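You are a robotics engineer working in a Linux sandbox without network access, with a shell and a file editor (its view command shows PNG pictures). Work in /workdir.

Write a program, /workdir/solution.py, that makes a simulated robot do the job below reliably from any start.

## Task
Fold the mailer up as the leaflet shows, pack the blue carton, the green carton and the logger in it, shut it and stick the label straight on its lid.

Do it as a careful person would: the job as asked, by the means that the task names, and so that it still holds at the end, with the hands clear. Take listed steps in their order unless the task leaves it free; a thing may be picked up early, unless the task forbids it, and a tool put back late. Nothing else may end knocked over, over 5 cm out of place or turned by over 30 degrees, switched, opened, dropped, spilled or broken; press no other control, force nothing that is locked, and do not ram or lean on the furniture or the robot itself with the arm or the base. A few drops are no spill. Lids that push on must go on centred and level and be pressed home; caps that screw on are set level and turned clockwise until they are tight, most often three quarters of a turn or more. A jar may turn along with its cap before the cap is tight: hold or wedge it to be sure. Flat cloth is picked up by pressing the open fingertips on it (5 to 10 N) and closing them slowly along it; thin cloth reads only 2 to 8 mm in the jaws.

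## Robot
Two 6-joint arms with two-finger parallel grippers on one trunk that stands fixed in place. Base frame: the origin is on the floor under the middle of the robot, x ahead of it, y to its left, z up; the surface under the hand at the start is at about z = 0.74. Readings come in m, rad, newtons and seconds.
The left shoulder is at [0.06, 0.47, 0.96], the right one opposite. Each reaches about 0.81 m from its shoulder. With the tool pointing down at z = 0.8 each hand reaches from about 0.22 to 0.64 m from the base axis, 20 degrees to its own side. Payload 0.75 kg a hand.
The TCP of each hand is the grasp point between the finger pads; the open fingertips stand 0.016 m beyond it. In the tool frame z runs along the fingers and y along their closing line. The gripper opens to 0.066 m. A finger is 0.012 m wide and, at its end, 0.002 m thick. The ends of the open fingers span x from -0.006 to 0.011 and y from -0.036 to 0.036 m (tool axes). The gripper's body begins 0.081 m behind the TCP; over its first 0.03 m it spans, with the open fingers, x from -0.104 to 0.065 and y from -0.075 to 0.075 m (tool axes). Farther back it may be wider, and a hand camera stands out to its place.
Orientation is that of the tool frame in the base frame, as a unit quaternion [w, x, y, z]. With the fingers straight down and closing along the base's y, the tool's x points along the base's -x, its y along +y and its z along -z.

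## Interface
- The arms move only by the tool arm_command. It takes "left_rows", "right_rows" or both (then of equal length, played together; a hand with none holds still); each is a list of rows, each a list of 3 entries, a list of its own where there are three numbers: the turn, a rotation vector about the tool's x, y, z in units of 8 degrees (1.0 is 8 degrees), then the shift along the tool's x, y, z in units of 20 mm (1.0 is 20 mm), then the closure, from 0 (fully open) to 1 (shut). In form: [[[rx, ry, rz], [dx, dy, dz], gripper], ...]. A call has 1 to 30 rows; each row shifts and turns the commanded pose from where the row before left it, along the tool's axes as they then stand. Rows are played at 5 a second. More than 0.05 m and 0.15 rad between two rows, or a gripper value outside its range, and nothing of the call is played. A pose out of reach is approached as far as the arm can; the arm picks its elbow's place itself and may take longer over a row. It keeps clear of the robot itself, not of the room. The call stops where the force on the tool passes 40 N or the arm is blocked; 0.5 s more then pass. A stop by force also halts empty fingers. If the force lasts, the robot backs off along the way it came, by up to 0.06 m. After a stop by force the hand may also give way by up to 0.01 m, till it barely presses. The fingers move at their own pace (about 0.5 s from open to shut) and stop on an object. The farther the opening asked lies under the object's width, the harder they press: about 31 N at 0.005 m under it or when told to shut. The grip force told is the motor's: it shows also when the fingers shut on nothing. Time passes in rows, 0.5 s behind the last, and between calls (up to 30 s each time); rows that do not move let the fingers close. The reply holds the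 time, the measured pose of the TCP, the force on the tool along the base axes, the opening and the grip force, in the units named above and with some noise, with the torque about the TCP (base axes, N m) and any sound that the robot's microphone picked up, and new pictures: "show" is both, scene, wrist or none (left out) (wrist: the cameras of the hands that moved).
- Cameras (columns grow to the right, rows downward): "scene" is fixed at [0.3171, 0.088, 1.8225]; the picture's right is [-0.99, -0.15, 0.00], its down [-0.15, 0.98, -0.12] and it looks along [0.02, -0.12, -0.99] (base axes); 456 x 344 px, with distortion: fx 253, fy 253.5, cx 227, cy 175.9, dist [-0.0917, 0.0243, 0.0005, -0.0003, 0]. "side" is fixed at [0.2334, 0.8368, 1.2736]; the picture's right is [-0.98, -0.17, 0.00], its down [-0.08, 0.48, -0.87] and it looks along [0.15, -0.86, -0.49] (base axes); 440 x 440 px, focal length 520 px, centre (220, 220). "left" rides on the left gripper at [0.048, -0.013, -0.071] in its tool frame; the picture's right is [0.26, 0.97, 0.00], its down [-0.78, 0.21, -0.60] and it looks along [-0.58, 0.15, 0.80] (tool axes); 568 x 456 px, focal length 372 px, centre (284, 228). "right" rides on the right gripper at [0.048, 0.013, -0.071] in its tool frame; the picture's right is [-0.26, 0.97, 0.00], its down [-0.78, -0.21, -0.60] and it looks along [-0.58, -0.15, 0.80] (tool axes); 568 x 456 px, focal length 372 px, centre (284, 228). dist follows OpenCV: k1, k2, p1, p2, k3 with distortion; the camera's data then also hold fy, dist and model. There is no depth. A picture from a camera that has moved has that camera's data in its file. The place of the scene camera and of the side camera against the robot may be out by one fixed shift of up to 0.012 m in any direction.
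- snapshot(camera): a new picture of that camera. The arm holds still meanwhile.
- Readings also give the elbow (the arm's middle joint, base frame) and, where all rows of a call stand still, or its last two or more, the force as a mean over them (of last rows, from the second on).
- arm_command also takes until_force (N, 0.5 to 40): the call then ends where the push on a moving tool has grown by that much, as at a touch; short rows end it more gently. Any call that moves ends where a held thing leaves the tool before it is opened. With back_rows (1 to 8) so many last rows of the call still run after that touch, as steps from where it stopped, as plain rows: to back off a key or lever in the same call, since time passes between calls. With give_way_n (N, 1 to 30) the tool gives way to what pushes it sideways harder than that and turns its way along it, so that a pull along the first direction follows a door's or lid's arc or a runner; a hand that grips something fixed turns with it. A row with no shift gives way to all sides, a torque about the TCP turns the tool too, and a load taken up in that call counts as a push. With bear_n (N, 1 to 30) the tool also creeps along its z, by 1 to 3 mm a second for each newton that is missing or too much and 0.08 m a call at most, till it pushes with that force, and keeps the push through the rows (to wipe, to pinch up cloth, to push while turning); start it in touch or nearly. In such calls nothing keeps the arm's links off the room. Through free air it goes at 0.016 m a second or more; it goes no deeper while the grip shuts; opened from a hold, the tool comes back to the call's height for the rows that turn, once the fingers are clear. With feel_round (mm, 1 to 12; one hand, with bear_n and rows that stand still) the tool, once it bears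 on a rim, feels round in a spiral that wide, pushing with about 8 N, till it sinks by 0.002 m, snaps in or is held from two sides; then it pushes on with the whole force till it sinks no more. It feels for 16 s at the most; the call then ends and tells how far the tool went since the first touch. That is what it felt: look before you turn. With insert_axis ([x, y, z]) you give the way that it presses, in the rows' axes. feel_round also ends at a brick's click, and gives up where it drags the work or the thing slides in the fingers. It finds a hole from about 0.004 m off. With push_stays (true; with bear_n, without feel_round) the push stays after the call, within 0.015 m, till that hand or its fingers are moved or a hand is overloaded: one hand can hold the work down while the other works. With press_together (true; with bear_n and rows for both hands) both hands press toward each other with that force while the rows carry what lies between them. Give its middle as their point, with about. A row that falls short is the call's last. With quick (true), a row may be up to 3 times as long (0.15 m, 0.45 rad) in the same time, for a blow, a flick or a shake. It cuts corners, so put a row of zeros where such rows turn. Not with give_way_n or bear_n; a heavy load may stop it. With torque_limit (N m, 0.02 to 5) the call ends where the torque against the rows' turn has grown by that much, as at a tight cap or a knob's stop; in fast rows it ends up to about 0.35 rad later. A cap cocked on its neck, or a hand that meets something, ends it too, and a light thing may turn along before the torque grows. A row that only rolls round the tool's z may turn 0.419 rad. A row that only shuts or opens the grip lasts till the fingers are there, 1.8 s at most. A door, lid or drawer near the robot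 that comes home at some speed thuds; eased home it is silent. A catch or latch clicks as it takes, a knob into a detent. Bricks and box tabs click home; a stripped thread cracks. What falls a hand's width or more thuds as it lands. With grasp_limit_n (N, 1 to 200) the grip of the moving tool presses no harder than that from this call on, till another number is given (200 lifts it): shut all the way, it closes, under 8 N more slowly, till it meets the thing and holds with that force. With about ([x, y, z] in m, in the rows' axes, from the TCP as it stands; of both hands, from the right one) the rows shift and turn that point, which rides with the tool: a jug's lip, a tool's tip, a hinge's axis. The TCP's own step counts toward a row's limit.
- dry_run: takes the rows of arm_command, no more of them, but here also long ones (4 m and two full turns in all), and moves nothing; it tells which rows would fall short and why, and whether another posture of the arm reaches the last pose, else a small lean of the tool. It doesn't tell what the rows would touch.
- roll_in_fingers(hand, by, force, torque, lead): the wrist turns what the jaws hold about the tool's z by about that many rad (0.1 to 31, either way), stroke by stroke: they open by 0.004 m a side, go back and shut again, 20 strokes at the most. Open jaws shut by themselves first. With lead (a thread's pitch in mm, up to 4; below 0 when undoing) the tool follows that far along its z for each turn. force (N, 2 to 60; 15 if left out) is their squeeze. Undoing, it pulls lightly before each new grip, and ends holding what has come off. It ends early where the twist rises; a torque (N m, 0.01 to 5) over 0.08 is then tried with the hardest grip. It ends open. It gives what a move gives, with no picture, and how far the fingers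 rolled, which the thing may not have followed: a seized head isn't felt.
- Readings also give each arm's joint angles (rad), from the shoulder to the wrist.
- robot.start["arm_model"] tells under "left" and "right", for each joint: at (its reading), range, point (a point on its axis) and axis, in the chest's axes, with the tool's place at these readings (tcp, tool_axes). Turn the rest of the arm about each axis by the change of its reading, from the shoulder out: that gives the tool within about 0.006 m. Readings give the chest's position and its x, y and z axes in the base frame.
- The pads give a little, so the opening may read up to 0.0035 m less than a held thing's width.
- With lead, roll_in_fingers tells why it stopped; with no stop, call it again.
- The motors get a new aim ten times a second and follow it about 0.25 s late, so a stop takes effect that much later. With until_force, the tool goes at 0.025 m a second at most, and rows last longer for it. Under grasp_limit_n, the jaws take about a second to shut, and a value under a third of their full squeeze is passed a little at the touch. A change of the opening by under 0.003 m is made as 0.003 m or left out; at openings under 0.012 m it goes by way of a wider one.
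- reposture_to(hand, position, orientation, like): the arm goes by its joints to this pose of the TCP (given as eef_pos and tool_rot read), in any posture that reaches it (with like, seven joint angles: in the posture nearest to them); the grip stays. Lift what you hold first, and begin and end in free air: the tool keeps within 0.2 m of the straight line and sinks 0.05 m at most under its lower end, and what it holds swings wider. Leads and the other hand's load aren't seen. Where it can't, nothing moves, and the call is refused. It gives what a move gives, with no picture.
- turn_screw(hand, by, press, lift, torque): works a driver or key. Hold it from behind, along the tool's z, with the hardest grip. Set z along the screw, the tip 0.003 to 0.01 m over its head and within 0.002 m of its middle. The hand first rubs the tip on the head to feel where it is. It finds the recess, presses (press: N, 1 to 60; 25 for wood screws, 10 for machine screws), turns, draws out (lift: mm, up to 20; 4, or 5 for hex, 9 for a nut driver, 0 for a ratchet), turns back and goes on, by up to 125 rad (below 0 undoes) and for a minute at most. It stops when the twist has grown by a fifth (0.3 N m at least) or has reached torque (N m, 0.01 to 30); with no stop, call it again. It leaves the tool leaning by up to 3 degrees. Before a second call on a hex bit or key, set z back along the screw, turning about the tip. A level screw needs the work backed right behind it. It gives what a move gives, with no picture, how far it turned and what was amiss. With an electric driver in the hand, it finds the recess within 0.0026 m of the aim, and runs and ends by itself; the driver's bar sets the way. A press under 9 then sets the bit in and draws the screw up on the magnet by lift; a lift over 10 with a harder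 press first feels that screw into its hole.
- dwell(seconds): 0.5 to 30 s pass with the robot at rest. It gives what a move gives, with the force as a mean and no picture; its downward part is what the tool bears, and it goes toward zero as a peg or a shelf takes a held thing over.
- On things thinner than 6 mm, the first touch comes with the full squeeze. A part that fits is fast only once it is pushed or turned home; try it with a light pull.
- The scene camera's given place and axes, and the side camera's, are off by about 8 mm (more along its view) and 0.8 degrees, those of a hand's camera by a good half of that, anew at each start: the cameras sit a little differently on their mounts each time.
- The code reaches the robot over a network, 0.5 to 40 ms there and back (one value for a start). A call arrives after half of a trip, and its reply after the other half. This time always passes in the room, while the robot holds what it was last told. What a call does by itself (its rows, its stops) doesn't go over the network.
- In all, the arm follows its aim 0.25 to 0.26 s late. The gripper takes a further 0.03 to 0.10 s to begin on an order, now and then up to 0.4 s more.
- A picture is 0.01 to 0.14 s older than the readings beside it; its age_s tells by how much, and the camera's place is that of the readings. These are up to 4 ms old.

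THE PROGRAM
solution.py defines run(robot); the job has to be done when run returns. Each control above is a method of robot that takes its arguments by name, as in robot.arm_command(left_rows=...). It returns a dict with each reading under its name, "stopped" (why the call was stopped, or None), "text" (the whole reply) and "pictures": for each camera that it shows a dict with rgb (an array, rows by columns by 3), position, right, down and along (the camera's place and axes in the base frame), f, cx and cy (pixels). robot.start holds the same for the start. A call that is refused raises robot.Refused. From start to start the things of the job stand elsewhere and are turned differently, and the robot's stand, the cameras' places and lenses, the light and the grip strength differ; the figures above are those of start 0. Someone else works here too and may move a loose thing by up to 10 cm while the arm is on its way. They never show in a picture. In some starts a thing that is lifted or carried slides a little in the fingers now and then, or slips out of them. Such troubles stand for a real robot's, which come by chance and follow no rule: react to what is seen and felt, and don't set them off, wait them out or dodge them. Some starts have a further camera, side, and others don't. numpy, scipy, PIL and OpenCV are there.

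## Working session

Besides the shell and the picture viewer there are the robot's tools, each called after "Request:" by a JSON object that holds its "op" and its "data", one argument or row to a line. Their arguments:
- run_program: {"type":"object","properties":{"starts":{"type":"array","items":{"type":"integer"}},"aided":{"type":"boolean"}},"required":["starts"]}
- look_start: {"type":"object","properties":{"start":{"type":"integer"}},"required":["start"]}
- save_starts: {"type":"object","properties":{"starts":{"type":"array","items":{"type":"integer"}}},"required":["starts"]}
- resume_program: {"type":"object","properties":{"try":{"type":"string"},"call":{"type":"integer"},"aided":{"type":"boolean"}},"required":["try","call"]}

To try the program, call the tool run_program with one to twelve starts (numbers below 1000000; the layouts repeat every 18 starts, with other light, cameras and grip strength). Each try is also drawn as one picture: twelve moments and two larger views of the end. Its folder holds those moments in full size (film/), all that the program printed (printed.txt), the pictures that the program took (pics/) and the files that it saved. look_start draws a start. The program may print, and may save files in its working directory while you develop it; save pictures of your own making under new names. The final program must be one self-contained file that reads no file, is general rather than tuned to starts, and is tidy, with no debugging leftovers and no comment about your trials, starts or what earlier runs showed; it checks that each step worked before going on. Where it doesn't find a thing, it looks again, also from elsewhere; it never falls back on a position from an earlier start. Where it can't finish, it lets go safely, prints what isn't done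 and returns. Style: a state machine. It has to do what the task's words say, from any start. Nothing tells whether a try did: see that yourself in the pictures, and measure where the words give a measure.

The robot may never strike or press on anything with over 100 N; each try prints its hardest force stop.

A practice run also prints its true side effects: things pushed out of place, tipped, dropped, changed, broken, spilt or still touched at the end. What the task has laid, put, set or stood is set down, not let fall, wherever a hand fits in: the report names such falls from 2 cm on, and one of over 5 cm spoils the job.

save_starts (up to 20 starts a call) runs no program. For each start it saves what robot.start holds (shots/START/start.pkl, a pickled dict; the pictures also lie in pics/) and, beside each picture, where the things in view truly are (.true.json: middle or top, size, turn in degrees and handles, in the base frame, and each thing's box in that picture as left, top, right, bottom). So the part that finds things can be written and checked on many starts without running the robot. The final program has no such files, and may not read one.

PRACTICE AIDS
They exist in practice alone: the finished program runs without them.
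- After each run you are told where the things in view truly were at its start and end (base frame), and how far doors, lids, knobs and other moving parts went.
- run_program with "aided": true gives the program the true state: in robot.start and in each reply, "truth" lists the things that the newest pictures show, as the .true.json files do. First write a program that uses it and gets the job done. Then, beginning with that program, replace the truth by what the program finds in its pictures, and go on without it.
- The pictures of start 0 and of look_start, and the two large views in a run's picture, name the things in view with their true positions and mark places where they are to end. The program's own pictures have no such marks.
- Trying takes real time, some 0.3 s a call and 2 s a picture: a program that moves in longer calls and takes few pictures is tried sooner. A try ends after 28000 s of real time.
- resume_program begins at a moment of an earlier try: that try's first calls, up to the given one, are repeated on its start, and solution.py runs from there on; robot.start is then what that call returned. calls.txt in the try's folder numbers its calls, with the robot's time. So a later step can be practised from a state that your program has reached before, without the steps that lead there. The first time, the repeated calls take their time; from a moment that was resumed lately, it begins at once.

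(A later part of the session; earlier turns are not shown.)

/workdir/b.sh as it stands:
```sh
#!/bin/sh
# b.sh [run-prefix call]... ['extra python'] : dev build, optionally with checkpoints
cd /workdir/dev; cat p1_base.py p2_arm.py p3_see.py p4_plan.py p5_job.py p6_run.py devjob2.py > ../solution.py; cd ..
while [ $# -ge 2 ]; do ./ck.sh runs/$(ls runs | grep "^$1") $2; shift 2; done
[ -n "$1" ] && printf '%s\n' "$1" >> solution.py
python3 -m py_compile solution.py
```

View /workdir/v/a.png

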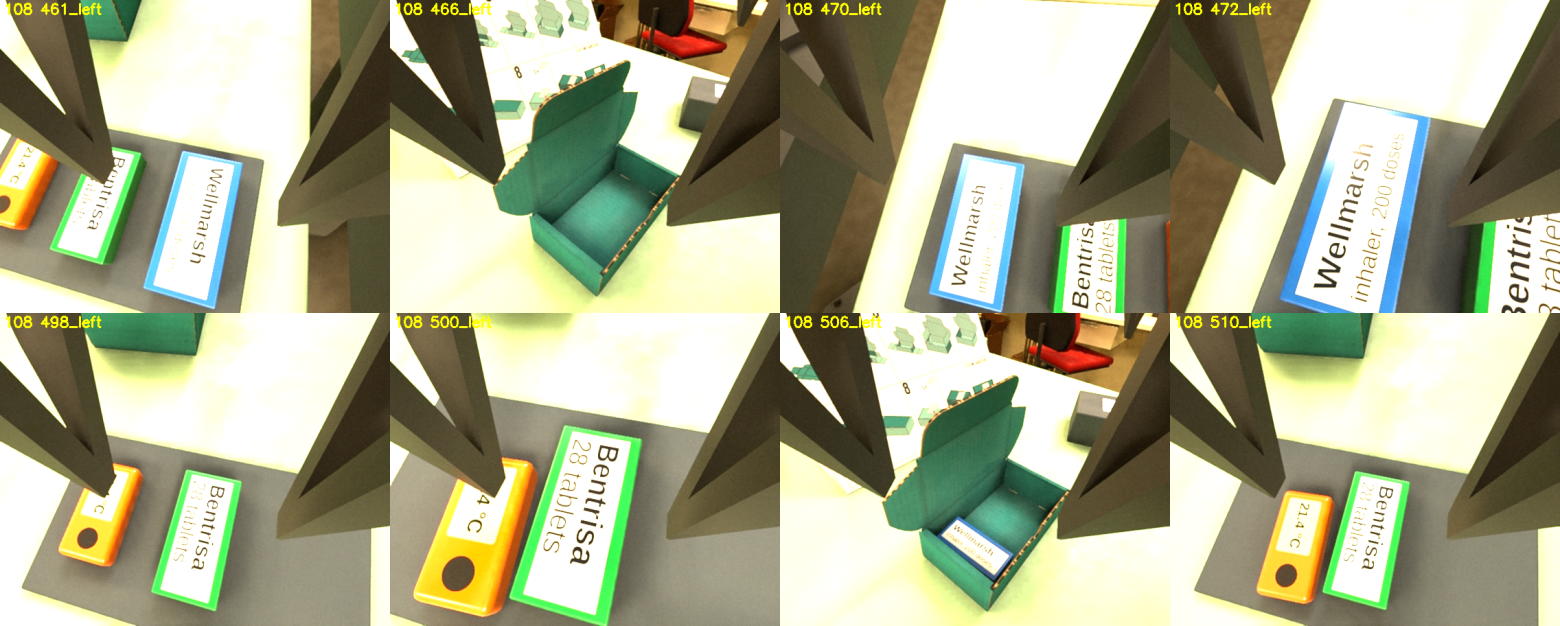

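Request:
{"op": "save_starts", "data": {
  "starts": [108,112,113]
}}

```text
shots/108: start.pkl, pics/000_scene.true.json, pics/000_right.true.json, pics/000_left.true.json, pics/000_side.true.json
shots/112: start.pkl, pics/000_scene.true.json, pics/000_right.true.json, pics/000_left.true.json, pics/000_side.true.json
shots/113: start.pkl, pics/000_scene.true.json, pics/000_right.true.json, pics/000_left.true.json, pics/000_side.true.json
```

```bash
cd /workdir; cat dev/devjob2.py; cat dev/mkck.py; grep -n "^ITEMS\|^BOARD" dev/p*_*.py | head -4; sed -n '/^def find_item/,/^def [a-z_]*(/p' dev/p3_see.py
```

```text
import pickle, time, traceback, base64, zlib
np.set_printoptions(linewidth=200,suppress=True,precision=1)
class Spy:
    def __init__(s,robot): s.rb=robot; s.start=robot.start; s.Refused=robot.Refused; s.n=0; s.shots=0; s.truth={}; s.fresh=set(); s.note(robot.start)
    def note(s,r):
        for t in r.get('truth') or []: s.truth[t['name']]=t; s.fresh.add(t['name'])
        for l in r.get('text','').split('\n'):
            if ': [' not in l and not l.startswith(('time_s','left_gr','right_gr','left_hand','taken')) and l.strip() and 'picture' not in l and 'stops so far' not in l and 'held thing left' not in l: print('   >',s.n,l[:160])
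        return r
    def __getattr__(s,k):
        f=getattr(s.rb,k)
        def g(**kw):
            s.n+=1; s.shots+=k=='snapshot'; return s.note(f(**kw))
        return g
NAMES={'front':'front wall','back':'back wall','lid':'lid','tuck':'tuck flap'}
for _h in HANDS: NAMES.update({_h+' '+a:_h+' '+b for a,b in (('back ear','back ear'),('front ear','front ear'),('wing','lid wing'),('outer','outer wall'),('top','wall top'),('inner','inner wall'))})
def short(n): return n.replace('right ','R').replace('left ','L').replace('front ear','fe').replace('back ear','be').replace('outer','o').replace('top','t').replace('inner','i').replace('wing','w')
GAUGE=np.zeros(3)
def true_place(spy): m=spy.truth['mailer']; return np.array([*m['centre'][:2],wrap(m['yaw']+90.,180)])+GAUGE
def true_angles(spy): return {k:spy.truth['mailer '+v]['now'] for k,v in NAMES.items() if 'mailer '+v in spy.truth}
def true_thing(spy,name):
    t=spy.truth[name]; return Thing(np.array(t['centre'])+GAUGE,rot(Z,wrap(t['yaw']+90.,180) if name=='label' else t['yaw']))
PLACE=None; ONLY=(); FINE=False; TRIES=None; ANGLES={}; CKPT=None; UNTIL=None; TRACE=False; SKIP=(); PEEK=(); TAIL=3
def _pack(v):
    if isinstance(v,(Thing,Pose)): return ('!'+type(v).__name__,tuple(v))
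    if isinstance(v,dict): return {k:_pack(x) for k,x in v.items()}
    return v
def _unpack(v):
    if isinstance(v,tuple) and len(v)==2 and isinstance(v[0],str) and v[0][0]=='!': return globals()[v[0][1:]](*v[1])
    if isinstance(v,dict): return {k:_unpack(x) for k,x in v.items()}
    return v
def yaw_of(R): return np.degrees(np.arctan2(R[1,0],R[0,0]))
class Dev(Job):
    """logs and checkpoints; the truth is only printed"""
    log=[]; state=None; shown={}; seen=[]
    def look(s,name):
        p=super().look(name); p['shot']=s.robot.shots; s.seen=s.seen[-2:]+[p]; return p
    def record(s,kind,pictures,**more):
        keep=('name','pose','q','f','fy','cx','cy','dist','shot','position','right','down','along')
        s.log.append(dict(kind=kind,n=s.robot.n,state=s.state,attempt=s.attempt,pictures=[{k:p[k] for k in keep if k in p} for p in pictures],
            truth=dict(s.robot.truth),fresh=set(s.robot.fresh),place=s.place,angles=dict(s.angles),hands={h:(*a.pose(),a.width) for h,a in s.arms.items()},gauge=GAUGE.copy(),**_pack(more))); s.robot.fresh=set()
    def calibrate_on_blank(s):
        super().calibrate_on_blank(); s.record('survey',s.pictures[:-len(s.fixed)])
        if s.robot.truth: GAUGE[:2]=(s.place-true_place(s.robot))[:2]; print('  gauge',GAUGE*1000,s.place-true_place(s.robot))
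    def inspect(s,outcomes=({},)):
        before=(s.place,dict(s.angles)); n=s.robot.shots
        try: super().inspect(outcomes)
        finally: s.record('inspect',s.pictures,before=before,outcomes=outcomes)
        a=true_angles(s.robot); ch=[k for k,v in s.angles.items() if abs(v-s.shown.get(k,0))>2.5 or abs(a.get(k,0)-s.shown.get(k+'!',0))>5]
        s.shown={**s.shown,**{k:s.angles[k] for k in ch},**{k+'!':a.get(k,0) for k in ch}}
        print(f'  [{s.robot.n}]',' '.join(f'{short(k)}={s.angles[k]:.0f}'+(f'({a[k]:.0f})' if k in a else '') for k in ch),'|',s.place*[1000,1000,1],
              (s.place-true_place(s.robot))*[1000,1000,1] if a else '','AGAIN'*(s.robot.shots>n+3))
    def confirm(s,hands):
        ok=super().confirm(hands); s.record('confirm',s.seen[-2:],ok=ok)
        if not ok: print('  DOUBT')
        return ok
    def end_walls(s,hand):
        r=super().end_walls(hand); s.record('walls',s.seen[-2:]); a=true_angles(s.robot); print('  walls',r,[a.get(k) for k in ('front','back','left back ear','left front ear','right back ear','right front ear')]); return r
    def spot(s,name,picture):
        ok=super().spot(name,picture); s.record('spot',[picture],name=name,ok=ok)
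        if not ok: print('  NOT SEEN',name)
        elif name in s.robot.truth:
            t=relative(s.things[name],true_thing(s.robot,name)); print('  spot',name,t.p*1000,'%.1f'%wrap(yaw_of(t.R),360 if name=='label' else 180),'SIDE'*(s.sizes[name]!=ITEMS.get(name,LABEL)))
        return ok
    def sight_held(s,hand,name,held,camera,*a):
        try: new=super().sight_held(hand,name,held,camera,*a)
        finally: s.record('held',s.seen[-1:],name=name,held=held)
        d=relative(new,held); print('  held',name,d.p*1000,np.degrees(to_rotvec(d.R)),end='')
        print(' err',(absolute(new,Thing(*s.arms[hand].pose())).p-true_thing(s.robot,name).p)@rot(Z,s.place[2])*1000) if s.robot.truth else print()
        return new
    def packed(s,name):
        ok=super().packed(name)
        if ok and s.robot.truth:
            for n in ITEMS:
                t=relative(true_thing(s.robot,n),Thing(origin(s.place),rot(Z,s.place[2])))
                if abs(t.p[1])<0.09 and (n==name or name=='logger'): print('  in',n,t.p*1000,'%.0f'%wrap(yaw_of(t.R),180),'tilt',s.robot.truth[n]['tilt'])
        return ok
    def labelled(s):
        ok=super().labelled()
        if ok:
            print('  label seen at',s.label_at,end=' ')
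            if s.robot.truth: t=relative(true_thing(s.robot,'label'),Thing(origin(s.place),rot(Z,s.place[2]))); print('true',t.p*1000,'%.0f'%wrap(yaw_of(t.R),180),s.robot.truth['label']['foot_top_z'],end='')
            print()
        return ok
    def bring(s,acts,later=None):
        act=super().bring(acts,later)
        if len(acts)>1: print('  by',HANDS[acts.index(act)])
        return act
    def slide(s,goal): print('  slide',goal*[1000,1000,1]); super().slide(goal)
    def drag(s,goal): print('  drag',goal*[1000,1000,1]); super().drag(goal)
    def move(s,ways,**k):
        ok=super().move(ways,**k)
        if TRACE and s.place is not None and (k.get('touching') or not ok):
            for h in ways:
                a=s.arms[h]; e=1000*(a.pose()[0]-a.last[0])@rot(Z,s.place[2])*[1,SIDE[h],1]; print('     ',s.robot.n,h[0],'tip',s.fingertip(h),'err',e,'F',a.force,'w %.1f'%(a.width*1000))
        return ok
    def work(s,hand,way,**k):
        if FINE and len(way)>1 and s.rehearsed is None and s.state.startswith(PEEK):
            for i,pose in enumerate(way): s.work(hand,[pose],**{**k,'rest':k.get('rest',0)*(i==len(way)-1)})
            return
        super().work(hand,way,**k)
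        if s.rehearsed is None and s.state and s.state.startswith(PEEK):
            for c in ('scene',*HANDS): s.look(c)
            a=true_angles(s.robot); m=s.robot.truth['mailer']
            print('     ',s.robot.n,hand[0],' '.join(f'{short(k)}={a[k]:.0f}' for k in a if abs(a[k])>3 and (not ONLY or short(k) in ONLY)),'|',(true_place(s.robot)-s.place)*[1000,1000,1],m['tilt'],
                  *[f'{h[0]}{s.fingertip(h)}{1000*(s.arms[h].pose()[0]-s.arms[h].aimed()[0])@rot(Z,s.place[2])*[1,SIDE[h],1]} w{s.arms[h].width*1000:.0f}' for h in HANDS])
    def save(s):
        d={k:v for k,v in s.__dict__.items() if k not in ('robot','reply','room','arms','log','pictures','seen')}
        pickle.dump(dict(gauge=GAUGE,n=s.robot.n,truth=s.robot.truth,d=_pack(d),arms={h:{k:tuple(v) if k=='last' else v for k,v in a.__dict__.items()} for h,a in s.arms.items()},room=s.room.layers),open(f'ck_{s.robot.n}.pkl','wb'))
    def load(s):
        c=min((pickle.loads(zlib.decompress(base64.b64decode(k))) for k in CKPT),key=lambda c:sum(np.abs(c['arms'][h]['q']-s.arms[h].q).sum() for h in HANDS)); s.robot.n=c['n']; GAUGE[:]=c['gauge']; s.robot.truth=c['truth'] if s.robot.truth else {}; s.__dict__.update(_unpack(c['d']))
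        for h,v in c['arms'].items(): a=Arm.__new__(Arm); a.__dict__.update(v); s.arms[h]=a
        s.room=Room.__new__(Room); s.room.arms=s.arms; s.room.layers=c['room']
        if c.get('cold'):
            for a in s.arms.values(): a.read(s.robot.start); a.restart(); a.opening=a.width
            s.robot.truth={k:v for k,v in s.robot.truth.items() if not k.startswith('mailer ')}
            for n in (*HANDS,'scene'): s.look(n)
            if s.state.startswith(('pack','fold the left wing','fold the right wing','bend','shut','stick','smooth')):
                s.angles.update(front=89,back=89,**{h+' '+k:v for h in HANDS for k,v in (('outer',90),('top',81),('inner',98),('front ear',90),('back ear',90))})
            if s.state.startswith(('stick','smooth')): s.angles.update({'lid':90,'tuck':88,'left wing':89,'right wing':89})
            s.angles.update(true_angles(s.robot)); s.angles.update(ANGLES)
            if PLACE: s.place=np.array(PLACE)/[1000,1000,1]
            else:
                s.place=true_place(s.robot) if s.robot.start.get('truth') else search_mailer([s.look(n) for n in (*HANDS,'scene')],s.place,s.angles)
                s.inspect()
        if not s.things: s.things={n:true_thing(s.robot,n) for n in (*ITEMS,'label')}
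        s.pictures=[s.look(n) for n in (*HANDS,'scene')]
    def states(s):
        states=super().states(); names=[x.name for x in states]
        return [x for x in states[names.index(s.state) if s.state else 0:names.index(UNTIL) if UNTIL else None] if x.name not in SKIP]
    def achieve(s,state):
        s.state=state.name
        if s.room: s.save()
        print(s.robot.n,state.name); super().achieve(state._replace(tries=TRIES or state.tries))
def run(robot):
    import contextlib
    with open('out.txt','w',buffering=1) as f, contextlib.redirect_stdout(f): run2(robot)
    print(''.join(open('out.txt').readlines()[-TAIL:]))
def run2(robot):
    job=Dev(Spy(robot)); t0=time.time(); undone='?'
    try:
        if CKPT: job.load()
        undone=job.work_through()
        if UNTIL and not undone: job.state=UNTIL; job.save()
        else: job.finish()
    except Exception: print(traceback.format_exc()[-700:])
    pickle.dump(job.log,open('log.pkl','wb')); print('undone',undone[:1],'calls',job.robot.n,'real %.0f s'%(time.time()-t0))
"""mkck.py RUN 'state' call : checkpoint for a try of the final build, rebuilt from its pictures"""
from vz import *
from vz import _pack
run,state,call=sys.argv[1],sys.argv[2],int(sys.argv[3]); n=int(run.split('start')[1])
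class R0:
    start=pickle.load(open(f'/workdir/shots/{n}/start.pkl','rb'))
files=iter(shots(run))
class Replay(Job):
    def fly(s,goals): pass
    def look(s,name):
        p=prepare(picture(next(f for f in files if name in f.split('/')[-1])))
        if name in HANDS:
            a=s.raw[name]; Rc,pc=camera_pose(p); Rc=Rotation.from_matrix(Rc).as_matrix(); Rm,pm=s.rel[name]; R=Rc@Rm.T; t=pc-R@pm
            p['q']=a.solve(t,R,a.posture(t,R)[0])[0]
        p['pose']=s.arms[name].camera(p['q']) if name in HANDS else s.fixed[name]
        return p
j=Replay(R0); j.raw={h:Arm(R0.start,h) for h in HANDS}; j.rel={}
for h in HANDS:
    Rc,pc=camera_pose(R0.start['pictures'][h]); R=from_quat(R0.start[h+'_tool_rot']); j.rel[h]=(R.T@Rotation.from_matrix(Rc).as_matrix(),R.T@(pc-R0.start[h+'_eef_pos']))
j.survey()
T={t['name']:t for f in glob.glob(f'/workdir/shots/{n}/pics/*.true.json') for t in json.load(open(f))['things']}
gauge=np.r_[j.place[:2]-T['mailer']['centre'][:2],0]
print(run,'place',j.place*[1000,1000,1],'gauge',gauge*1000,'grip',j.grip); [print(' ',h,np.degrees(a.offset),a.shift*1000) for h,a in j.arms.items()]
for k,t in j.things.items(): print(' ',k,(t.p-T[k]['centre'])*1000,j.sizes[k])
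j.state=state
d={k:v for k,v in j.__dict__.items() if k not in ('robot','reply','room','arms','log','pictures','seen','raw','rel')}
pickle.dump(dict(cold=True,gauge=gauge,n=call,truth=T,d=_pack(d),arms={h:dict(a.__dict__) for h,a in j.arms.items()},room=j.room.layers),open(f'/workdir/runs/{run}/ck_{call}.pkl','wb'))
dev/p1_base.py:27:ITEMS = {'blue carton': (92, 44, 30), 'green carton': (82, 40, 20), 'logger': (70, 36, 18)}     # sizes in mm
dev/p1_base.py:28:BOARD = (130, 230, 8)
dev/p6_v1.py:3:ITEMS = {'logger': (70, 36, 18), 'green carton': (82, 40, 20), 'blue carton': (92, 44, 30)}
dev/p6_v2.py:3:ITEMS = {'blue carton': (92, 44, 30), 'green carton': (82, 40, 20), 'logger': (70, 36, 18)}
def find_item(picture, name):
    """An item's pose, length, width and height as it lies, or None; only a near view tells that it lies on its side."""
    length, width, height = ITEMS[name]
    doubt, fits = 0.1 if picture['pose'][1][2] < TABLE + 0.24 else 1, []
    for size in ((length, width, height), (length, height, width)):
        place, score = match_shape(picture, colour_of(picture, name), (BOARD[2] + 0.8 * size[2]) / 1000,
                                   [(corners((length + 6, size[1] + 6, 0))[:4], 1)], range(0, 180, 6), 0.003)
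        if score > 0.04:
            guess = Thing(origin(place) + mm(0, 0, BOARD[2] + size[2] / 2), rot(Z, place[2]))
            item, share = fit_box([picture], name, np.subtract(size, 0.4), guess, (15, 15, 3), (0, 0, 10))
            if share > 0.4:
                fits.append((share - doubt * (size[2] != height), (item, size)))
    return max(fits, key=lambda fit: fit[0], default=(0, None))[1]


def find_label(picture):
```

```bash
cd /workdir/dev; python3 mkck.py 124_start108 'pack the blue carton' 424 2>&1 | tail -8; cd ..; ./b.sh 124_start108 424 "TAIL=70; TRACE=True; UNTIL='fold the left wing in'; ANGLES={'back':89,'lid':0,'tuck':12}"
```

```text
124_start108 place [334.2 -29.3 -24.3] gauge [ 0.2 -1.3  0. ] grip (52, -10)
  left [ 0.4 -0.2  0.4 -1.9  0.2 -5.6] [ 1.8 -5.  -0. ]
  right [-0.2 -0.3  0.3 -0.1  1.9 -0.4] [7.1 2.9 0.2]
  blue carton [-2.3 -3.4  0.1] (92, 44, 30)
  green carton [-0.6 -3.  -4.5] (82, 40, 20)
  logger [ 1.  -1.7 -2. ] (70, 36, 18)
  label [-2.2  0.2  1.2] (90, 60, 0.1)
```

Request:
{"op": "resume_program", "data": {
  "try": "124_start108",
  "call": 424,
  "aided": true
}}

```text
start 108: the program ran to its end; ended at 985 s after 137 calls; force stops 1, the hardest at 48 N; side effects: none; picture: runs/126_start108/film.png
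truly, at the start (base frame, m): mailer middle [0.334, -0.028, 0.741], turned -114.0 degrees; blue carton middle [0.273, 0.338, 0.763], turned 86.0 degrees; mailer inside top [0.338, -0.03, 0.743], turned -114.0 degrees; green carton middle [0.348, 0.332, 0.758], turned 86.0 degrees; logger middle [0.419, 0.327, 0.757], turned 86.0 degrees; label middle [0.395, -0.325, 0.815], turned -70.0 degrees; sample board middle [0.348, 0.332, 0.744], turned 86.0 degrees; mailer left inner wall middle [0.409, 0.14, 0.741], turned to 0.0 degrees (shut 90.0, open 0.0); mailer front wall middle [0.26, 0.005, 0.741], turned to 0.0 degrees (shut 90.0, open 0.0); mailer right outer wall middle [0.283, -0.141, 0.741], turned to -0.0 degrees (shut 90.0, open 0.0); mailer right front ear middle [0.213, -0.102, 0.741], turned to -0.0 degrees (shut 90.0, open 0.0); mailer left wall top middle [0.397, 0.112, 0.741], turned to 0.0 degrees (shut 90.0, open 0.0); mailer right wall top middle [0.271, -0.169, 0.741], turned to 0.0 degrees (shut 90.0, open 0.0); mailer back wall middle [0.408, -0.062, 0.741], turned to -0.0 degrees (shut 90.0, open 0.0); mailer right back ear middle [0.36, -0.167, 0.741], turned to 0.0 degrees (shut 90.0, open 0.0); mailer right inner wall middle [0.258, -0.197, 0.741], turned to 0.0 degrees (shut 90.0, open 0.0)
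truly, at the end (base frame, m): mailer middle [0.44, 0.06, 0.741], turned -90.0 degrees; blue carton middle [0.44, 0.115, 0.758], turned -179.0 degrees; mailer inside top [0.444, 0.06, 0.743], turned -90.0 degrees; green carton middle [0.441, 0.01, 0.753], turned 0.0 degrees; logger middle [0.44, 0.058, 0.752], turned 1.0 degrees; label middle [0.395, -0.325, 0.815], turned -70.0 degrees; mailer left lid wing middle [0.494, 0.165, 0.85], turned to 0.4 degrees (shut 90.0, open 0.0); mailer right lid wing middle [0.497, -0.044, 0.85], turned to -0.7 degrees (shut 90.0, open 0.0); mailer tuck flap middle [0.491, 0.061, 0.925], turned to 14.1 degrees (shut 90.0, open 0.0); mailer left wall top middle [0.439, 0.153, 0.797], turned to 80.2 degrees (shut 90.0, open 0.0); mailer right wall top middle [0.441, -0.032, 0.797], turned to 79.7 degrees (shut 90.0, open 0.0); mailer left front ear middle [0.408, 0.153, 0.768], turned to 89.5 degrees (shut 90.0, open 0.0); mailer right front ear middle [0.41, -0.033, 0.768], turned to 89.5 degrees (shut 90.0, open 0.0); mailer lid middle [0.495, 0.061, 0.849], turned to -0.6 degrees (shut 90.0, open 0.0); mailer left outer wall middle [0.439, 0.156, 0.769], turned to 89.6 degrees (shut 90.0, open 0.0); mailer left inner wall middle [0.439, 0.149, 0.771], turned to 98.9 degrees (shut 90.0, open 0.0)
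truly, parts that move: mailer left inner wall turns from 90 (shut) to 0 (open) degrees: 0 at the start, 0 to 111.3 on the way, 98.9 at the end; mailer front wall turns from 90 (shut) to 0 (open) degrees: 0 at the start, 0 to 128.1 on the way, 89.4 at the end; mailer right outer wall turns from 90 (shut) to 0 (open) degrees: -0 at the start, -1.6 to 90.5 on the way, 89.6 at the end; mailer right front ear turns from 90 (shut) to 0 (open) degrees: -0 at the start, -0 to 134.5 on the way, 89.5 at the end; mailer left wall top turns from 90 (shut) to 0 (open) degrees: 0 at the start, 0 to 98.7 on the way, 80.2 at the end; mailer right wall top turns from 90 (shut) to 0 (open) degrees: 0 at the start, -5.1 to 98.3 on the way, 79.7 at the end; mailer back wall turns from 90 (shut) to 0 (open) degrees: -0 at the start, -0 to 89.4 on the way, 89.4 at the end; mailer right back ear turns from 90 (shut) to 0 (open) degrees: 0 at the start, -1.3 to 134 on the way, 89.5 at the end
 -0.3  0.6] F [ 1.3 -1.1  3.8] w 58.0
      501 l tip [-91.3 273.6  20.5] err [-0.3 -0.2  0.7] F [-0.6 -1.1  5.7] w 58.0
      502 l tip [-90.4 273.4  19.6] err [ 0.5 -0.5  3.8] F [-2.9 -0.9 15.3] w 57.5
pack the green carton: a finger has come down on the green carton
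      503 l tip [-90.4 262.7  89.6] err [ 1.1 -0.4  0. ] F [ 0.1 -0.3 -5.6] w 66.0
      503 r tip [-298.7  292.6  249.2] err [-0.2  0.6 -0.4] F [2.1 5.6 1.6] w 66.0
  [507]  | [440.1  58.9   0.5] [-0.2  0.2  0.5] 
pack the green carton: attempt 4
  spot green carton [ 0.9  1.2 -2.3] -0.5 
  spot green carton [ 0.6  0.9 -0.8] -0.6 
      513 l tip [-90.9 273.3  24. ] err [-0.7  0.1 -0.2] F [ 2.2 -0.7  3.3] w 58.0
      514 l tip [-90.6 273.1  19.7] err [-0.4 -0.1 -0.5] F [ 1.6 -1.1  3.3] w 58.0
      515 l tip [-91.  273.1  15.7] err [-0.8 -0.1 -0.5] F [ 1.9 -2.   3.1] w 58.0
      516 l tip [-91.2 273.3  15.3] err [-1.   0.1 -0.9] F [-2.3  1.9  4.2] w 38.0
  held green carton [-1.4  0.3  0.9] [-0.   0.7  0.7] err [ 0.  -0.1  0.1]
      524 l tip [  2.4 -51.2  36.3] err [-0.1 -0.  -0.7] F [ 0.9 -0.3  3.3] w 38.0
      525 l tip [  1.8 -50.9  23.6] err [-0.6  0.3 -1.3] F [ 0.7 -1.1  3.5] w 38.0
      526 l tip [  2.3 -51.5  15.7] err [-0.2 -0.3  0.8] F [0.6 0.6 5.9] w 38.0
      527 l tip [  1.8 -50.2  12.3] err [-0.7  0.9 -2.7] F [-0.6  0.1  1.6] w 46.0
  [533] Rbe=90(90) | [440.   59.    0.6] [-0.3  0.3  0.6] 
  in green carton [ -0.2 -50.3  13. ] -1 tilt 0
533 pack the logger
  spot logger [ 0.1  0.6 -0.7] -0.4 
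  spot logger [ 0.7  1.4 -1. ] -0.5 
  spot logger [-0.   1.2 -1.3] -0.7 
      541 l tip [-34.3 284.2  23.7] err [-0.2  0.2  0. ] F [ 1.4 -0.4  4.2] w 53.8
      542 l tip [-34.7 284.1  19.3] err [-0.6  0.1 -0.4] F [ 0.8 -0.2  3.8] w 53.8
      543 l tip [-34.6 284.2  15.6] err [-0.5  0.3 -0. ] F [0.1 0.  4. ] w 53.8
      544 l tip [-34.5 284.3  15.6] err [-0.4  0.2 -0.1] F [-0.6  0.7  4.6] w 34.8
  held logger [-0.5  0.7 -2.7] [-0.1 -0.5  0.2] err [1.3 1.  1.2]
      552 l tip [ 1.3 -2.6 35. ] err [-0.2  0.6 -1.5] F [-1.7  1.2  1.4] w 34.8
      553 l tip [ 1.7 -2.3 23.8] err [ 0.2  0.8 -0.7] F [ 0.4 -0.8  2.6] w 34.8
      554 l tip [ 2.  -2.5 16. ] err [0.5 0.7 1.4] F [ 0.2 -1.5  5.9] w 34.8
      555 l tip [ 1.6 -1.5 13.4] err [ 0.2  1.6 -1.2] F [-2.3  3.4  3.2] w 41.9
  [561]  | [440.   58.3   0.4] [-0.3 -0.3  0.4] 
  in blue carton [ 0.7 55.3 18. ] 1 tilt 0
  in green carton [  0.9 -49.7  13. ] -0 tilt 0
  in logger [ 0.3 -1.7 12. ] 1 tilt 0
undone [] calls 561 real 183 s
```

```bash
cd /workdir; head -62 runs/126_start108/out.txt | cut -c1-150; sed -n '/^class Room/,$p' dev/p4_plan.py; sed -n '/^def hand_points/,/^$/p;/^def reach_to/,/^$/p' dev/p[1-4]_{base,arm,see,plan}.py 2>/dev/null
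```

```text
  [431] front=90 back=89 tuck=13(14) Lbe=90 Lfe=90(90) Lo=90(90) Lt=80(80) Li=98 Rbe=90 Rfe=90(90) Ro=90(90) Rt=80(80) Ri=98(99) | [439.3  59.9   0.6]
434 pack the blue carton
  spot blue carton [-0.   0.7 -1.8] -0.5 
   > 438 stopped in row 24 (left hand): the force on the tool passed its limit at 48 N (the readings are from after the stop); the commanded pose is n
      438 l tip [-197.5  278.    31.1] err [-13.7  -0.8  16.1] F [1.4 0.  6.5] w 20.0
pack the blue carton: a move was stopped
      439 l tip [-182.3  277.8  101.4] err [ 0.2 -0.3  0.2] F [ 0.3 -0.7 -6. ] w 32.0
      439 r tip [-298.1  291.6  248.6] err [-0. -0. -0.] F [0.9 1.2 0.6] w 66.0
  [443] front=90(89) back=89(89) Lbe=90(90) Li=98(99) | [439.3  60.2   0.6] [ 0.1  0.5 -0.4] 
pack the blue carton: attempt 2
  spot blue carton [-1.8  0.8 -0.8] -0.6 
  spot blue carton [-2.1  0.8 -0.6] -0.5 
      449 l tip [-164.8  273.    31.5] err [-0.7 -0.3 -0.9] F [1.2 0.1 4. ] w 61.6
      450 l tip [-164.8  272.9   27.3] err [-0.8 -0.4 -1.1] F [1.7 0.4 3.4] w 61.6
      451 l tip [-165.4  272.9   23.3] err [-1.3 -0.4 -1. ] F [ 1.  -0.7  3.3] w 61.6
      452 l tip [-164.9  273.1   23.1] err [-0.8 -0.2 -1.2] F [0.  0.2 6.2] w 42.1
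  held blue carton [ 0.3 -0.1 -4.9] [ 0.  -2.   0.2] err [-0.  -0.4  0.7]
      461 l tip [ 0.6 50.2 51. ] err [-0.3  0.2  0.1] F [ 0.1 -1.3  2.9] w 42.1
      462 l tip [ 0.7 50.1 38. ] err [-0.2  0.1 -0.8] F [ 0.7 -2.   4.3] w 42.1
      463 l tip [ 1.2 51.  30. ] err [0.2 0.9 1.1] F [-1.5  0.   5.6] w 42.1
      464 l tip [ 1.1 51.1 28.2] err [ 0.2  1.  -0.7] F [ 1.4 -1.4  2.7] w 50.2
  [470]  | [440.   58.9   0.5] [-0.3  0.2  0.5] 
  in blue carton [ 0.8 54.8 18. ] 0 tilt 0
470 pack the green carton
  spot green carton [ 0.7  1.  -2.7] -0.5 
  spot green carton [ 0.4  0.9 -0.2] -0.6 
      476 l tip [-89.8 272.5  26.9] err [ 0.3 -0.5  2.1] F [-1.1 -0.2  9.1] w 57.2
      477 l tip [-89.1 272.2  25.8] err [ 0.9 -0.8  5. ] F [-6.3  1.3 20.3] w 56.9
pack the green carton: a finger has come down on the green carton
      478 l tip [-89.1 261.1  95.8] err [ 1.2 -0.9  0. ] F [ 0.5  1.  -5.3] w 65.8
      478 r tip [-300.   290.7  251.3] err [-1.3 -0.9  0.7] F [-1.2 -2.6 -3.4] w 66.0
  [482]  | [439.7  59.    0.6] [-0.6  0.4  0.6] 
pack the green carton: attempt 2
  spot green carton [ 1.   1.1 -1.3] -0.5 
  spot green carton [ 0.5  1.3 -0.5] -0.6 
      488 l tip [-89.9 272.1  26.6] err [-0.  -0.9  2.1] F [-0.2 -0.8 11.4] w 57.7
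      489 l tip [-89.1 271.7  26. ] err [ 0.8 -1.4  5.5] F [-4.7  0.  20.7] w 57.2
pack the green carton: a finger has come down on the green carton
      490 l tip [-89.2 261.2  95.2] err [ 1.  -0.3 -0.7] F [ 0.4 -0.1 -5.8] w 66.0
      490 r tip [-298.4  290.1  251.1] err [-0.7 -0.5  0.7] F [-0.9 -3.6 -2.3] w 66.0
  [494]  | [440.   58.8   0.4] [-0.2  0.2  0.4] 
pack the green carton: attempt 3
  spot green carton [ 0.8  1.3 -2.5] -0.5 
  spot green carton [ 1.2  1.4 -1.2] -0.1 
      500 l tip [-91.2 273.6  24.4] err [-0.3 -0.3  0.6] F [ 1.3 -1.1  3.8] w 58.0
      501 l tip [-91.3 273.6  20.5] err [-0.3 -0.2  0.7] F [-0.6 -1.1  5.7] w 58.0
      502 l tip [-90.4 273.4  19.6] err [ 0.5 -0.5  3.8] F [-2.9 -0.9 15.3] w 57.5
pack the green carton: a finger has come down on the green carton
      503 l tip [-90.4 262.7  89.6] err [ 1.1 -0.4  0. ] F [ 0.1 -0.3 -5.6] w 66.0
      503 r tip [-298.7  292.6  249.2] err [-0.2  0.6 -0.4] F [2.1 5.6 1.6] w 66.0
  [507]  | [440.1  58.9   0.5] [-0.2  0.2  0.5] 
pack the green carton: attempt 4
  spot green carton [ 0.9  1.2 -2.3] -0.5 
  spot green carton [ 0.6  0.9 -0.8] -0.6 
      513 l tip [-90.9 273.3  24. ] err [-0.7  0.1 -0.2] F [ 2.2 -0.7  3.3] w 58.0
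      514 l tip [-90.6 273.1  19.7] err [-0.4 -0.1 -0.5] F [ 1.6 -1.1  3.3] w 58.0
      515 l tip [-91.  273.1  15.7] err [-0.8 -0.1 -0.5] F [ 1.9 -2.   3.1] w 58.0
      516 l tip [-91.2 273.3  15.3] err [-1.   0.1 -0.9] F [-2.3  1.9  4.2] w 38.0
  held green carton [-1.4  0.3  0.9] [-0.   0.7  0.7] err [ 0.  -0.1  0.1]
      524 l tip [  2.4 -51.2  36.3] err [-0.1 -0.  -0.7] F [ 0.9 -0.3  3.3] w 38.0
      525 l tip [  1.8 -50.9  23.6] err [-0.6  0.3 -1.3] F [ 0.7 -1.1  3.5] w 38.0
      526 l tip [  2.3 -51.5  15.7] err [-0.2 -0.3  0.8] F [0.6 0.6 5.9] w 38.0
class Room:
    """What stands round the mailer: how far a point is from it, and where on the table a step fits in."""

    def __init__(self, arms, taken, label):
        cells = table_cells()
        local = np.abs((cells - label.p) @ label.R - mm(*FEEDER_AT))[..., :2]
        feeder = (local < mm(*FEEDER[:2]) / 2).all(-1) | (np.abs((cells - label.p) @ label.R)[..., :2] < mm(*LABEL[:2]) / 2 + 0.006).all(-1)
        self.arms = arms
        self.layers = [(TABLE + height, CELL * cv2.distanceTransform((~mask).astype(np.uint8), cv2.DIST_L2, 5))
                       for height, mask in ((0.042, taken), (0.08, feeder), (0.13, taken & (cells[..., 0] > 0.62)))]

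    def gap(self, points, cells=True):
        shape = np.array(self.layers[0][1].shape)
        i, j = np.moveaxis(np.clip(np.round((points[..., :2] - FIRST_CELL) / CELL).astype(int), 0, shape - 1), -1, 0)
        stand = np.maximum(points[..., 0] - 0.19, points[..., 2] - 0.84)
        return np.min([stand] + [np.maximum(distance[i, j], points[..., 2] - top) for top, distance in self.layers if cells], 0)

    def crowding(self, points, places):
        """For each place, how near points in the mailer's frame come to other things: 0 is at ease, 1 is at a limit."""
        return (0.018 - self.gap(spread(points, places)).min(1, initial=1)) / 0.014

    def cost(self, poses, places):
        """For each place of the mailer, how badly the hands' poses fit there."""
        places = np.atleast_2d(places)
        points = np.vstack([hand_points(pose.opening) @ pose.R.T + pose.p for _, pose in poses])
        points = points[points[:, 2] < 0.15]
        points = points[np.unique(np.round(points / 0.008), axis=0, return_index=True)[1]]
        costs = [np.full(len(places), -0.4), self.crowding(points, places) + 0.1]
        for hand, arm in self.arms.items():
            own = [pose for name, pose in poses if name == hand]
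            if own:
                p, R = np.array([pose.p for pose in own]), np.array([pose.R for pose in own])
                costs.append(arm.strain(spread(p, places), yaw_turns(places)[:, None] @ R).max(1))
        return np.max(costs, 0)

    def choose(self, rehearsals, place, angles, later=()):
        """Which of the rehearsed acts to do, and where: in this place if one fits, else in the nearest that fits well.

        A place where the later poses fit too is preferred.
        """
        def costs(places):
            own = np.maximum([self.cost(poses, places) for poses in rehearsals], self.crowding(card, places))
            return own + 0.4 * np.clip(self.cost(later, places) + 0.2, 0, 1.6) if later else own

        card = folded(angles)[::3]
        here = costs(place[None])[:, 0] + 10 * (place[0] < 0.31)
        if here.min() < 0.6:
            return here.argmin(), place
        places = np.stack(np.meshgrid(np.arange(0.32, 0.47, 0.01), np.arange(-0.1, 0.17, 0.01), np.arange(-40, 41, 10)), -1).reshape(-1, 3)
        passing = np.max([self.crowding(card, place + (places - place) * t) for t in (0.2, 0.4, 0.6, 0.8)], 0)
        there = np.hstack([costs(part) for part in np.array_split(places, 16)])
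        there += 3 * np.maximum(0, passing - max(0.7, self.crowding(card, place[None])[0]))
        if here.min() < there.min() + 0.25:
            return here.argmin(), place
        way = np.linalg.norm((places - place) / [0.1, 0.1, 60], axis=1)
        k, i = np.unravel_index(np.argmin(4 * there + 0.4 * way + np.abs(places[:, 2]) / 60), there.shape)
        return k, places[i]


def reach_to(hand, at, tilt, opening=0.0, finger=0, push=(0, 0, 0)):
    """A hand's pose in a thing's frame, from millimetres, degrees and newtons.

def hand_points(opening):
    """Points on the fingers, the gripper's body and its two cameras, in the tool frame."""
    def grid(xs, ys, zs):
        return np.stack(np.meshgrid(xs, ys, zs), -1).reshape(-1, 3)
```

```bash
cd /workdir; cat dev/sub.py; grep -n "^def " dev/p1_base.py dev/p3_see.py dev/p4_plan.py | cut -c1-140; sed -n '/^def corners/,/^$/p;/^def fit_box/,/^def /p' dev/p3_see.py dev/p1_base.py; sed -n '/^def reach_to/,/^def /p' dev/p4_plan.py; sed -n '/    def move/,$p' dev/p2_arm.py
```

```text
def sub(f,*pairs):
    f='/workdir/dev/'+f; s=open(f).read()
    for a,b in zip(pairs[::2],pairs[1::2]):
        assert s.count(a)==1,(f,a,s.count(a)); s=s.replace(a,b)
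    open(f,'w').write(s)
def between(f,a,b,new):
    f='/workdir/dev/'+f; s=open(f).read(); i=s.index(a); j=s.index(b,i) if b else len(s); open(f,'w').write(s[:i]+new+s[j:])
dev/p1_base.py:45:def unit(v):
dev/p1_base.py:50:def from_rotvec(v):
dev/p1_base.py:54:def to_rotvec(R):
dev/p1_base.py:58:def from_quat(q):
dev/p1_base.py:62:def rot(axis, degrees):
dev/p1_base.py:66:def frame(z, y):
dev/p1_base.py:73:def wrap(degrees, period=360.0):
dev/p1_base.py:77:def mm(*values):
dev/p1_base.py:81:def cos_sin(degrees):
dev/p1_base.py:85:def origin(place):
dev/p1_base.py:90:def apart(a, b):
dev/p1_base.py:95:def sample(image, pixels, outside=None, interpolation=cv2.INTER_LINEAR):
dev/p1_base.py:104:def make_blank():
dev/p1_base.py:140:def panel_poses(angles):
dev/p1_base.py:151:def rolled(angles, hand):
dev/p1_base.py:155:def owner(points):
dev/p1_base.py:160:def make_edges(step=0.005):
dev/p1_base.py:177:def folded(angles, panels=EDGE_PANELS, points=EDGE_POINTS):
dev/p3_see.py:3:def camera_pose(picture):
dev/p3_see.py:7:def project(picture, pose, points):
dev/p3_see.py:20:def paint(picture, outlines):
dev/p3_see.py:28:def prepare(picture):
dev/p3_see.py:41:def seen_from(place, pose):
dev/p3_see.py:47:def nudged(pose, shift, degrees):
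dev/p3_see.py:54:def hidden(points, eye, angles):
dev/p3_see.py:63:def edges_in_view(picture, pose, angles):
dev/p3_see.py:81:def find_edges(picture, edges, reach):
dev/p3_see.py:102:def matched_edges(picture, pose, angles, reach):
dev/p3_see.py:109:def edge_errors(picture, pose, angles, edges):
dev/p3_see.py:113:def robust_step(misfit, x, reach):
dev/p3_see.py:124:def fit_edges(pictures, model, size, reaches):
dev/p3_see.py:142:def match_shape(picture, evidence, height, parts, yaws, step=0.004):
dev/p3_see.py:160:def find_flat_blank(picture):
dev/p3_see.py:168:def align_camera(picture, place):
dev/p3_see.py:186:def fingertip_outline():
dev/p3_see.py:196:def find_fingertips(arm, pictures):
dev/p3_see.py:222:def calibrate(body, pictures, place):
dev/p3_see.py:266:def fit_mailer(pictures, place, angles, creases, reaches):
dev/p3_see.py:282:def likeness(pictures, poses, angles):
dev/p3_see.py:293:def mismatch(pictures, poses, angles):
dev/p3_see.py:307:def search_mailer(pictures, place, angles):
dev/p3_see.py:318:def loose_creases(angles):
dev/p3_see.py:327:def find_mailer(pictures, place, angles, outcomes):
dev/p3_see.py:347:def colour_of(picture, name):
dev/p3_see.py:358:def corners(size, centre=(0, 0, 0)):
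dev/p3_see.py:363:def fit_box(pictures, name, size, thing, shifts, turns, reaches=(24, 14, 8, 5, 3)):
dev/p3_see.py:401:def find_item(picture, name):
dev/p3_see.py:416:def find_label(picture):
dev/p3_see.py:426:def shows_inside(pictures, place, name):
dev/p3_see.py:433:def table_cells(height=0.0):
dev/p3_see.py:438:def find_taken(pictures, middle):
dev/p4_plan.py:3:def reach_to(hand, at, tilt, opening=0.0, finger=0, push=(0, 0, 0)):
dev/p4_plan.py:17:def placed(pose, place):
dev/p4_plan.py:23:def shifted(pose, *shift):
dev/p4_plan.py:27:def turned(pose, point, turn):
dev/p4_plan.py:31:def yaw_turns(places):
dev/p4_plan.py:35:def spread(points, places):
dev/p4_plan.py:40:def hand_points(opening):
def corners(size, centre=(0, 0, 0)):
    """The corners of a box, from millimetres; the first four go round its top."""
    return mm(*centre) + mm(*size) / 2 * [(a, b, c) for c in (1, -1) for a, b in ((1, 1), (1, -1), (-1, -1), (-1, 1))]

def fit_box(pictures, name, size, thing, shifts, turns, reaches=(24, 14, 8, 5, 3)):
    """Fit a box's outline to a thing's colour, and tell the share of its outline in view that is found.

    shifts (mm) and turns (degrees) say how far it may lie from the given pose, along and about its own axes.
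    """
    def points_of(x, points):
        p, R = model(x)
        return points @ R.T + p

    def model(x):
        return Thing(thing.p + thing.R @ (x[:3] * mm(*shifts)), thing.R @ from_rotvec(np.radians(x[3:] * turns)))

    x, box, colours = np.zeros(6), corners(size), [colour_of(picture, name) for picture in pictures]
    for reach in reaches:
        matches, count = [], 0
        for picture, colour in zip(pictures, colours):
            hull = box[cv2.convexHull(project(picture, picture['pose'], points_of(x, box)).astype(np.float32), returnPoints=False)[:, 0]]
            points = np.vstack([np.linspace(a, b, 2 + int(np.linalg.norm(b - a) / 0.003))[1:-1] for a, b in zip(hull, np.roll(hull, -1, 0))])
            along = np.vstack([np.tile(b - a, (int(np.linalg.norm(b - a) / 0.003), 1)) for a, b in zip(hull, np.roll(hull, -1, 0))])
            pixels, ahead = project(picture, picture['pose'], points_of(x, np.array([points, points + 1e-3 * along])))
            normals = (ahead - pixels)[:, ::-1] * [1, -1] / (np.linalg.norm(ahead - pixels, axis=1, keepdims=True) + 1e-12)
            offsets = np.arange(-reach - 2, reach + 2.1, 0.5)
            profile = sample(colour, pixels[:, None] + normals[:, None] * offsets[:, None], 0)
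            drop = (profile[:, 2:-6] - profile[:, 6:-2]) * (profile[:, :-8] > 0.53) * (1 - 0.4 * (offsets[4:-4] / reach) ** 2)
            targets = pixels + normals * offsets[4:-4][drop.argmax(1), None]
            in_view = (targets > 3).all(1) & (targets < np.array(colour.shape[::-1]) - 4).all(1)
            good = in_view & (drop.max(1) > 0.2)
            matches.append((picture, points[good], targets[good], normals[good]))
            count += max(in_view.sum(), 0.6 * len(points))

        def misfit(x):
            return np.concatenate([((project(picture, picture['pose'], points_of(x, points)) - targets) * normals).sum(1)
                                   for picture, points, targets, normals in matches])

        x = robust_step(misfit, robust_step(misfit, x, reach), reach)
    return model(x), (np.abs(misfit(x)) < 1.5).sum() / count


def find_item(picture, name):
def reach_to(hand, at, tilt, opening=0.0, finger=0, push=(0, 0, 0)):
    """A hand's pose in a thing's frame, from millimetres, degrees and newtons.

    at is the place of one fingertip (finger 1 or -1) or of the middle between them (0). tilt is the lean to
    the hand's own side, the lean toward the robot, the spin about the fingers and, if any, a further swing
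    toward the robot. v counts toward the hand's own side, so the same numbers serve both hands.
    """
    mirror = np.diag([1.0, SIDE[hand], 1.0])
    outward, back, spin, swing = (*tilt, 0)[:4]
    R = mirror @ rot(Y, -swing) @ rot(X, -outward) @ rot(Y, -back) @ DOWN @ rot(Z, spin) @ mirror
    tip = mm(2.3, SIDE[hand] * finger * (opening / 2 + 1), TIP * 1000)
    return Pose(mirror @ mm(*at) - R @ tip, R, opening / 1000, mirror @ push)


def placed(pose, place):
    def move(self, ways, step=0.025, turn=0.11, touching=False, rest=0, **options):
        """Take the hands, in step, through their waypoints: position, orientation, opening and, if any, push."""
        poses = {hand: [] for hand in ways}
        now = {hand: (*self.arms[hand].aimed(), self.arms[hand].opening, self.arms[hand].push) for hand in ways}
        for k in range(max(len(way) for way in ways.values())):
            goal = {hand: [a if b is None else b for a, b in zip(now[hand], (*way[min(k, len(way) - 1)], NO_PUSH))]
                    for hand, way in ways.items()}
            turns = {hand: to_rotvec(goal[hand][1] @ now[hand][1].T) for hand in ways}
            count = max(1, *(int(np.ceil(max(np.linalg.norm(goal[hand][0] - now[hand][0]) / step,
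                                             np.linalg.norm(goal[hand][3] - now[hand][3]) / 4,
                                             np.linalg.norm(turns[hand]) / turn) - 0.1)) for hand in ways))
            for hand in ways:
                (p0, R0, w0, f0), (p1, _, w1, f1) = now[hand], goal[hand]
                poses[hand] += [(p0 + (p1 - p0) * t, from_rotvec(turns[hand] * t) @ R0, w0 + (w1 - w0) * t, f0 + (f1 - f0) * t)
                                for t in np.arange(1, count + 1) / count]
            now = goal
        return self.play({hand: way + way[-1:] * rest for hand, way in poses.items()}, touching, options)

    def travel(self, goals, height):
        """Take the hands up to the height, over to their goals by the joints, and down."""
        ways = {}
        for hand, goal in goals.items():
            arm = self.arms[hand]
            p, R = arm.aimed()
            start = arm.solve(arm.raised(p, R, height), R, arm.aim + arm.offset)[0]
            above = arm.raised(goal.p, goal.R, height)
            end = arm.solve(above, goal.R, arm.posture(above, goal.R)[0])[0]
            way = [arm.chain(start + (end - start) * t)[:2] for t in np.linspace(0, 1, 9)]
            ways[hand] = [Pose(arm.raised(p, R, height - 0.01), R, arm.opening if k == 0 else goal.opening)
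                          for k, (p, R) in enumerate(way)] + [goal]
        return self.move(ways, step=0.03, turn=0.12)

    def play(self, poses, touching, options):
        """Send one row for each pose; go on where a call only ended because a flap gave way between the jaws."""
        while poses:
            plans = {hand: self.arms[hand].rows(way[:30]) for hand, way in poses.items()}
            before = {hand: self.arms[hand].q for hand in poses}
            try:
                self.take(self.robot.arm_command(**{hand + '_rows': plan[0] for hand, plan in plans.items()}, show='none', **options))
            except self.robot.Refused as refusal:
                raise Setback(f'a move was refused: {refusal}')
            stopped = self.reply['stopped']
            done = min(30, *(len(way) for way in poses.values()))
            gave = re.search(r'row (\d+).*held thing left', self.reply['text']) if touching or not self.loads else None
            if gave:
                done = min(done, int(gave[1]))
            for hand, way in poses.items():
                arm = self.arms[hand]
                arm.aim, arm.wound, arm.command, arm.lean, arm.push = plans[hand][1][done - 1]
                arm.last, arm.opening = way[done - 1], way[done - 1][2]
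            if stopped or 'out of reach' in self.reply['text']:
                pressing = {hand: [arm.last] * 2 for hand, arm in self.arms.items() if arm.planted}
                for hand in HANDS if stopped else poses:
                    self.arms[hand].restart()
                if not gave or (pressing and not self.play(pressing, False, {})):
                    return False
                for hand in pressing:
                    self.arms[hand].planted = True
                done -= done > 1
            elif not touching and done == max(len(way) for way in poses.values()):
                for hand in poses:
                    if not self.arms[hand].push.any():
                        self.arms[hand].settle(before[hand])
            poses = {hand: way[done:] for hand, way in poses.items() if way[done:]}
        return True

    def look(self, name):
        """A new picture, with the camera's calibrated pose."""
        picture = prepare(self.listen(self.robot.snapshot(camera=name))['pictures'][name])
        picture['name'] = name
        if name in HANDS:
            picture['q'] = self.arms[name].q
        picture['pose'] = self.arms[name].camera(picture['q']) if name in HANDS else self.fixed[name]
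        return picture
```

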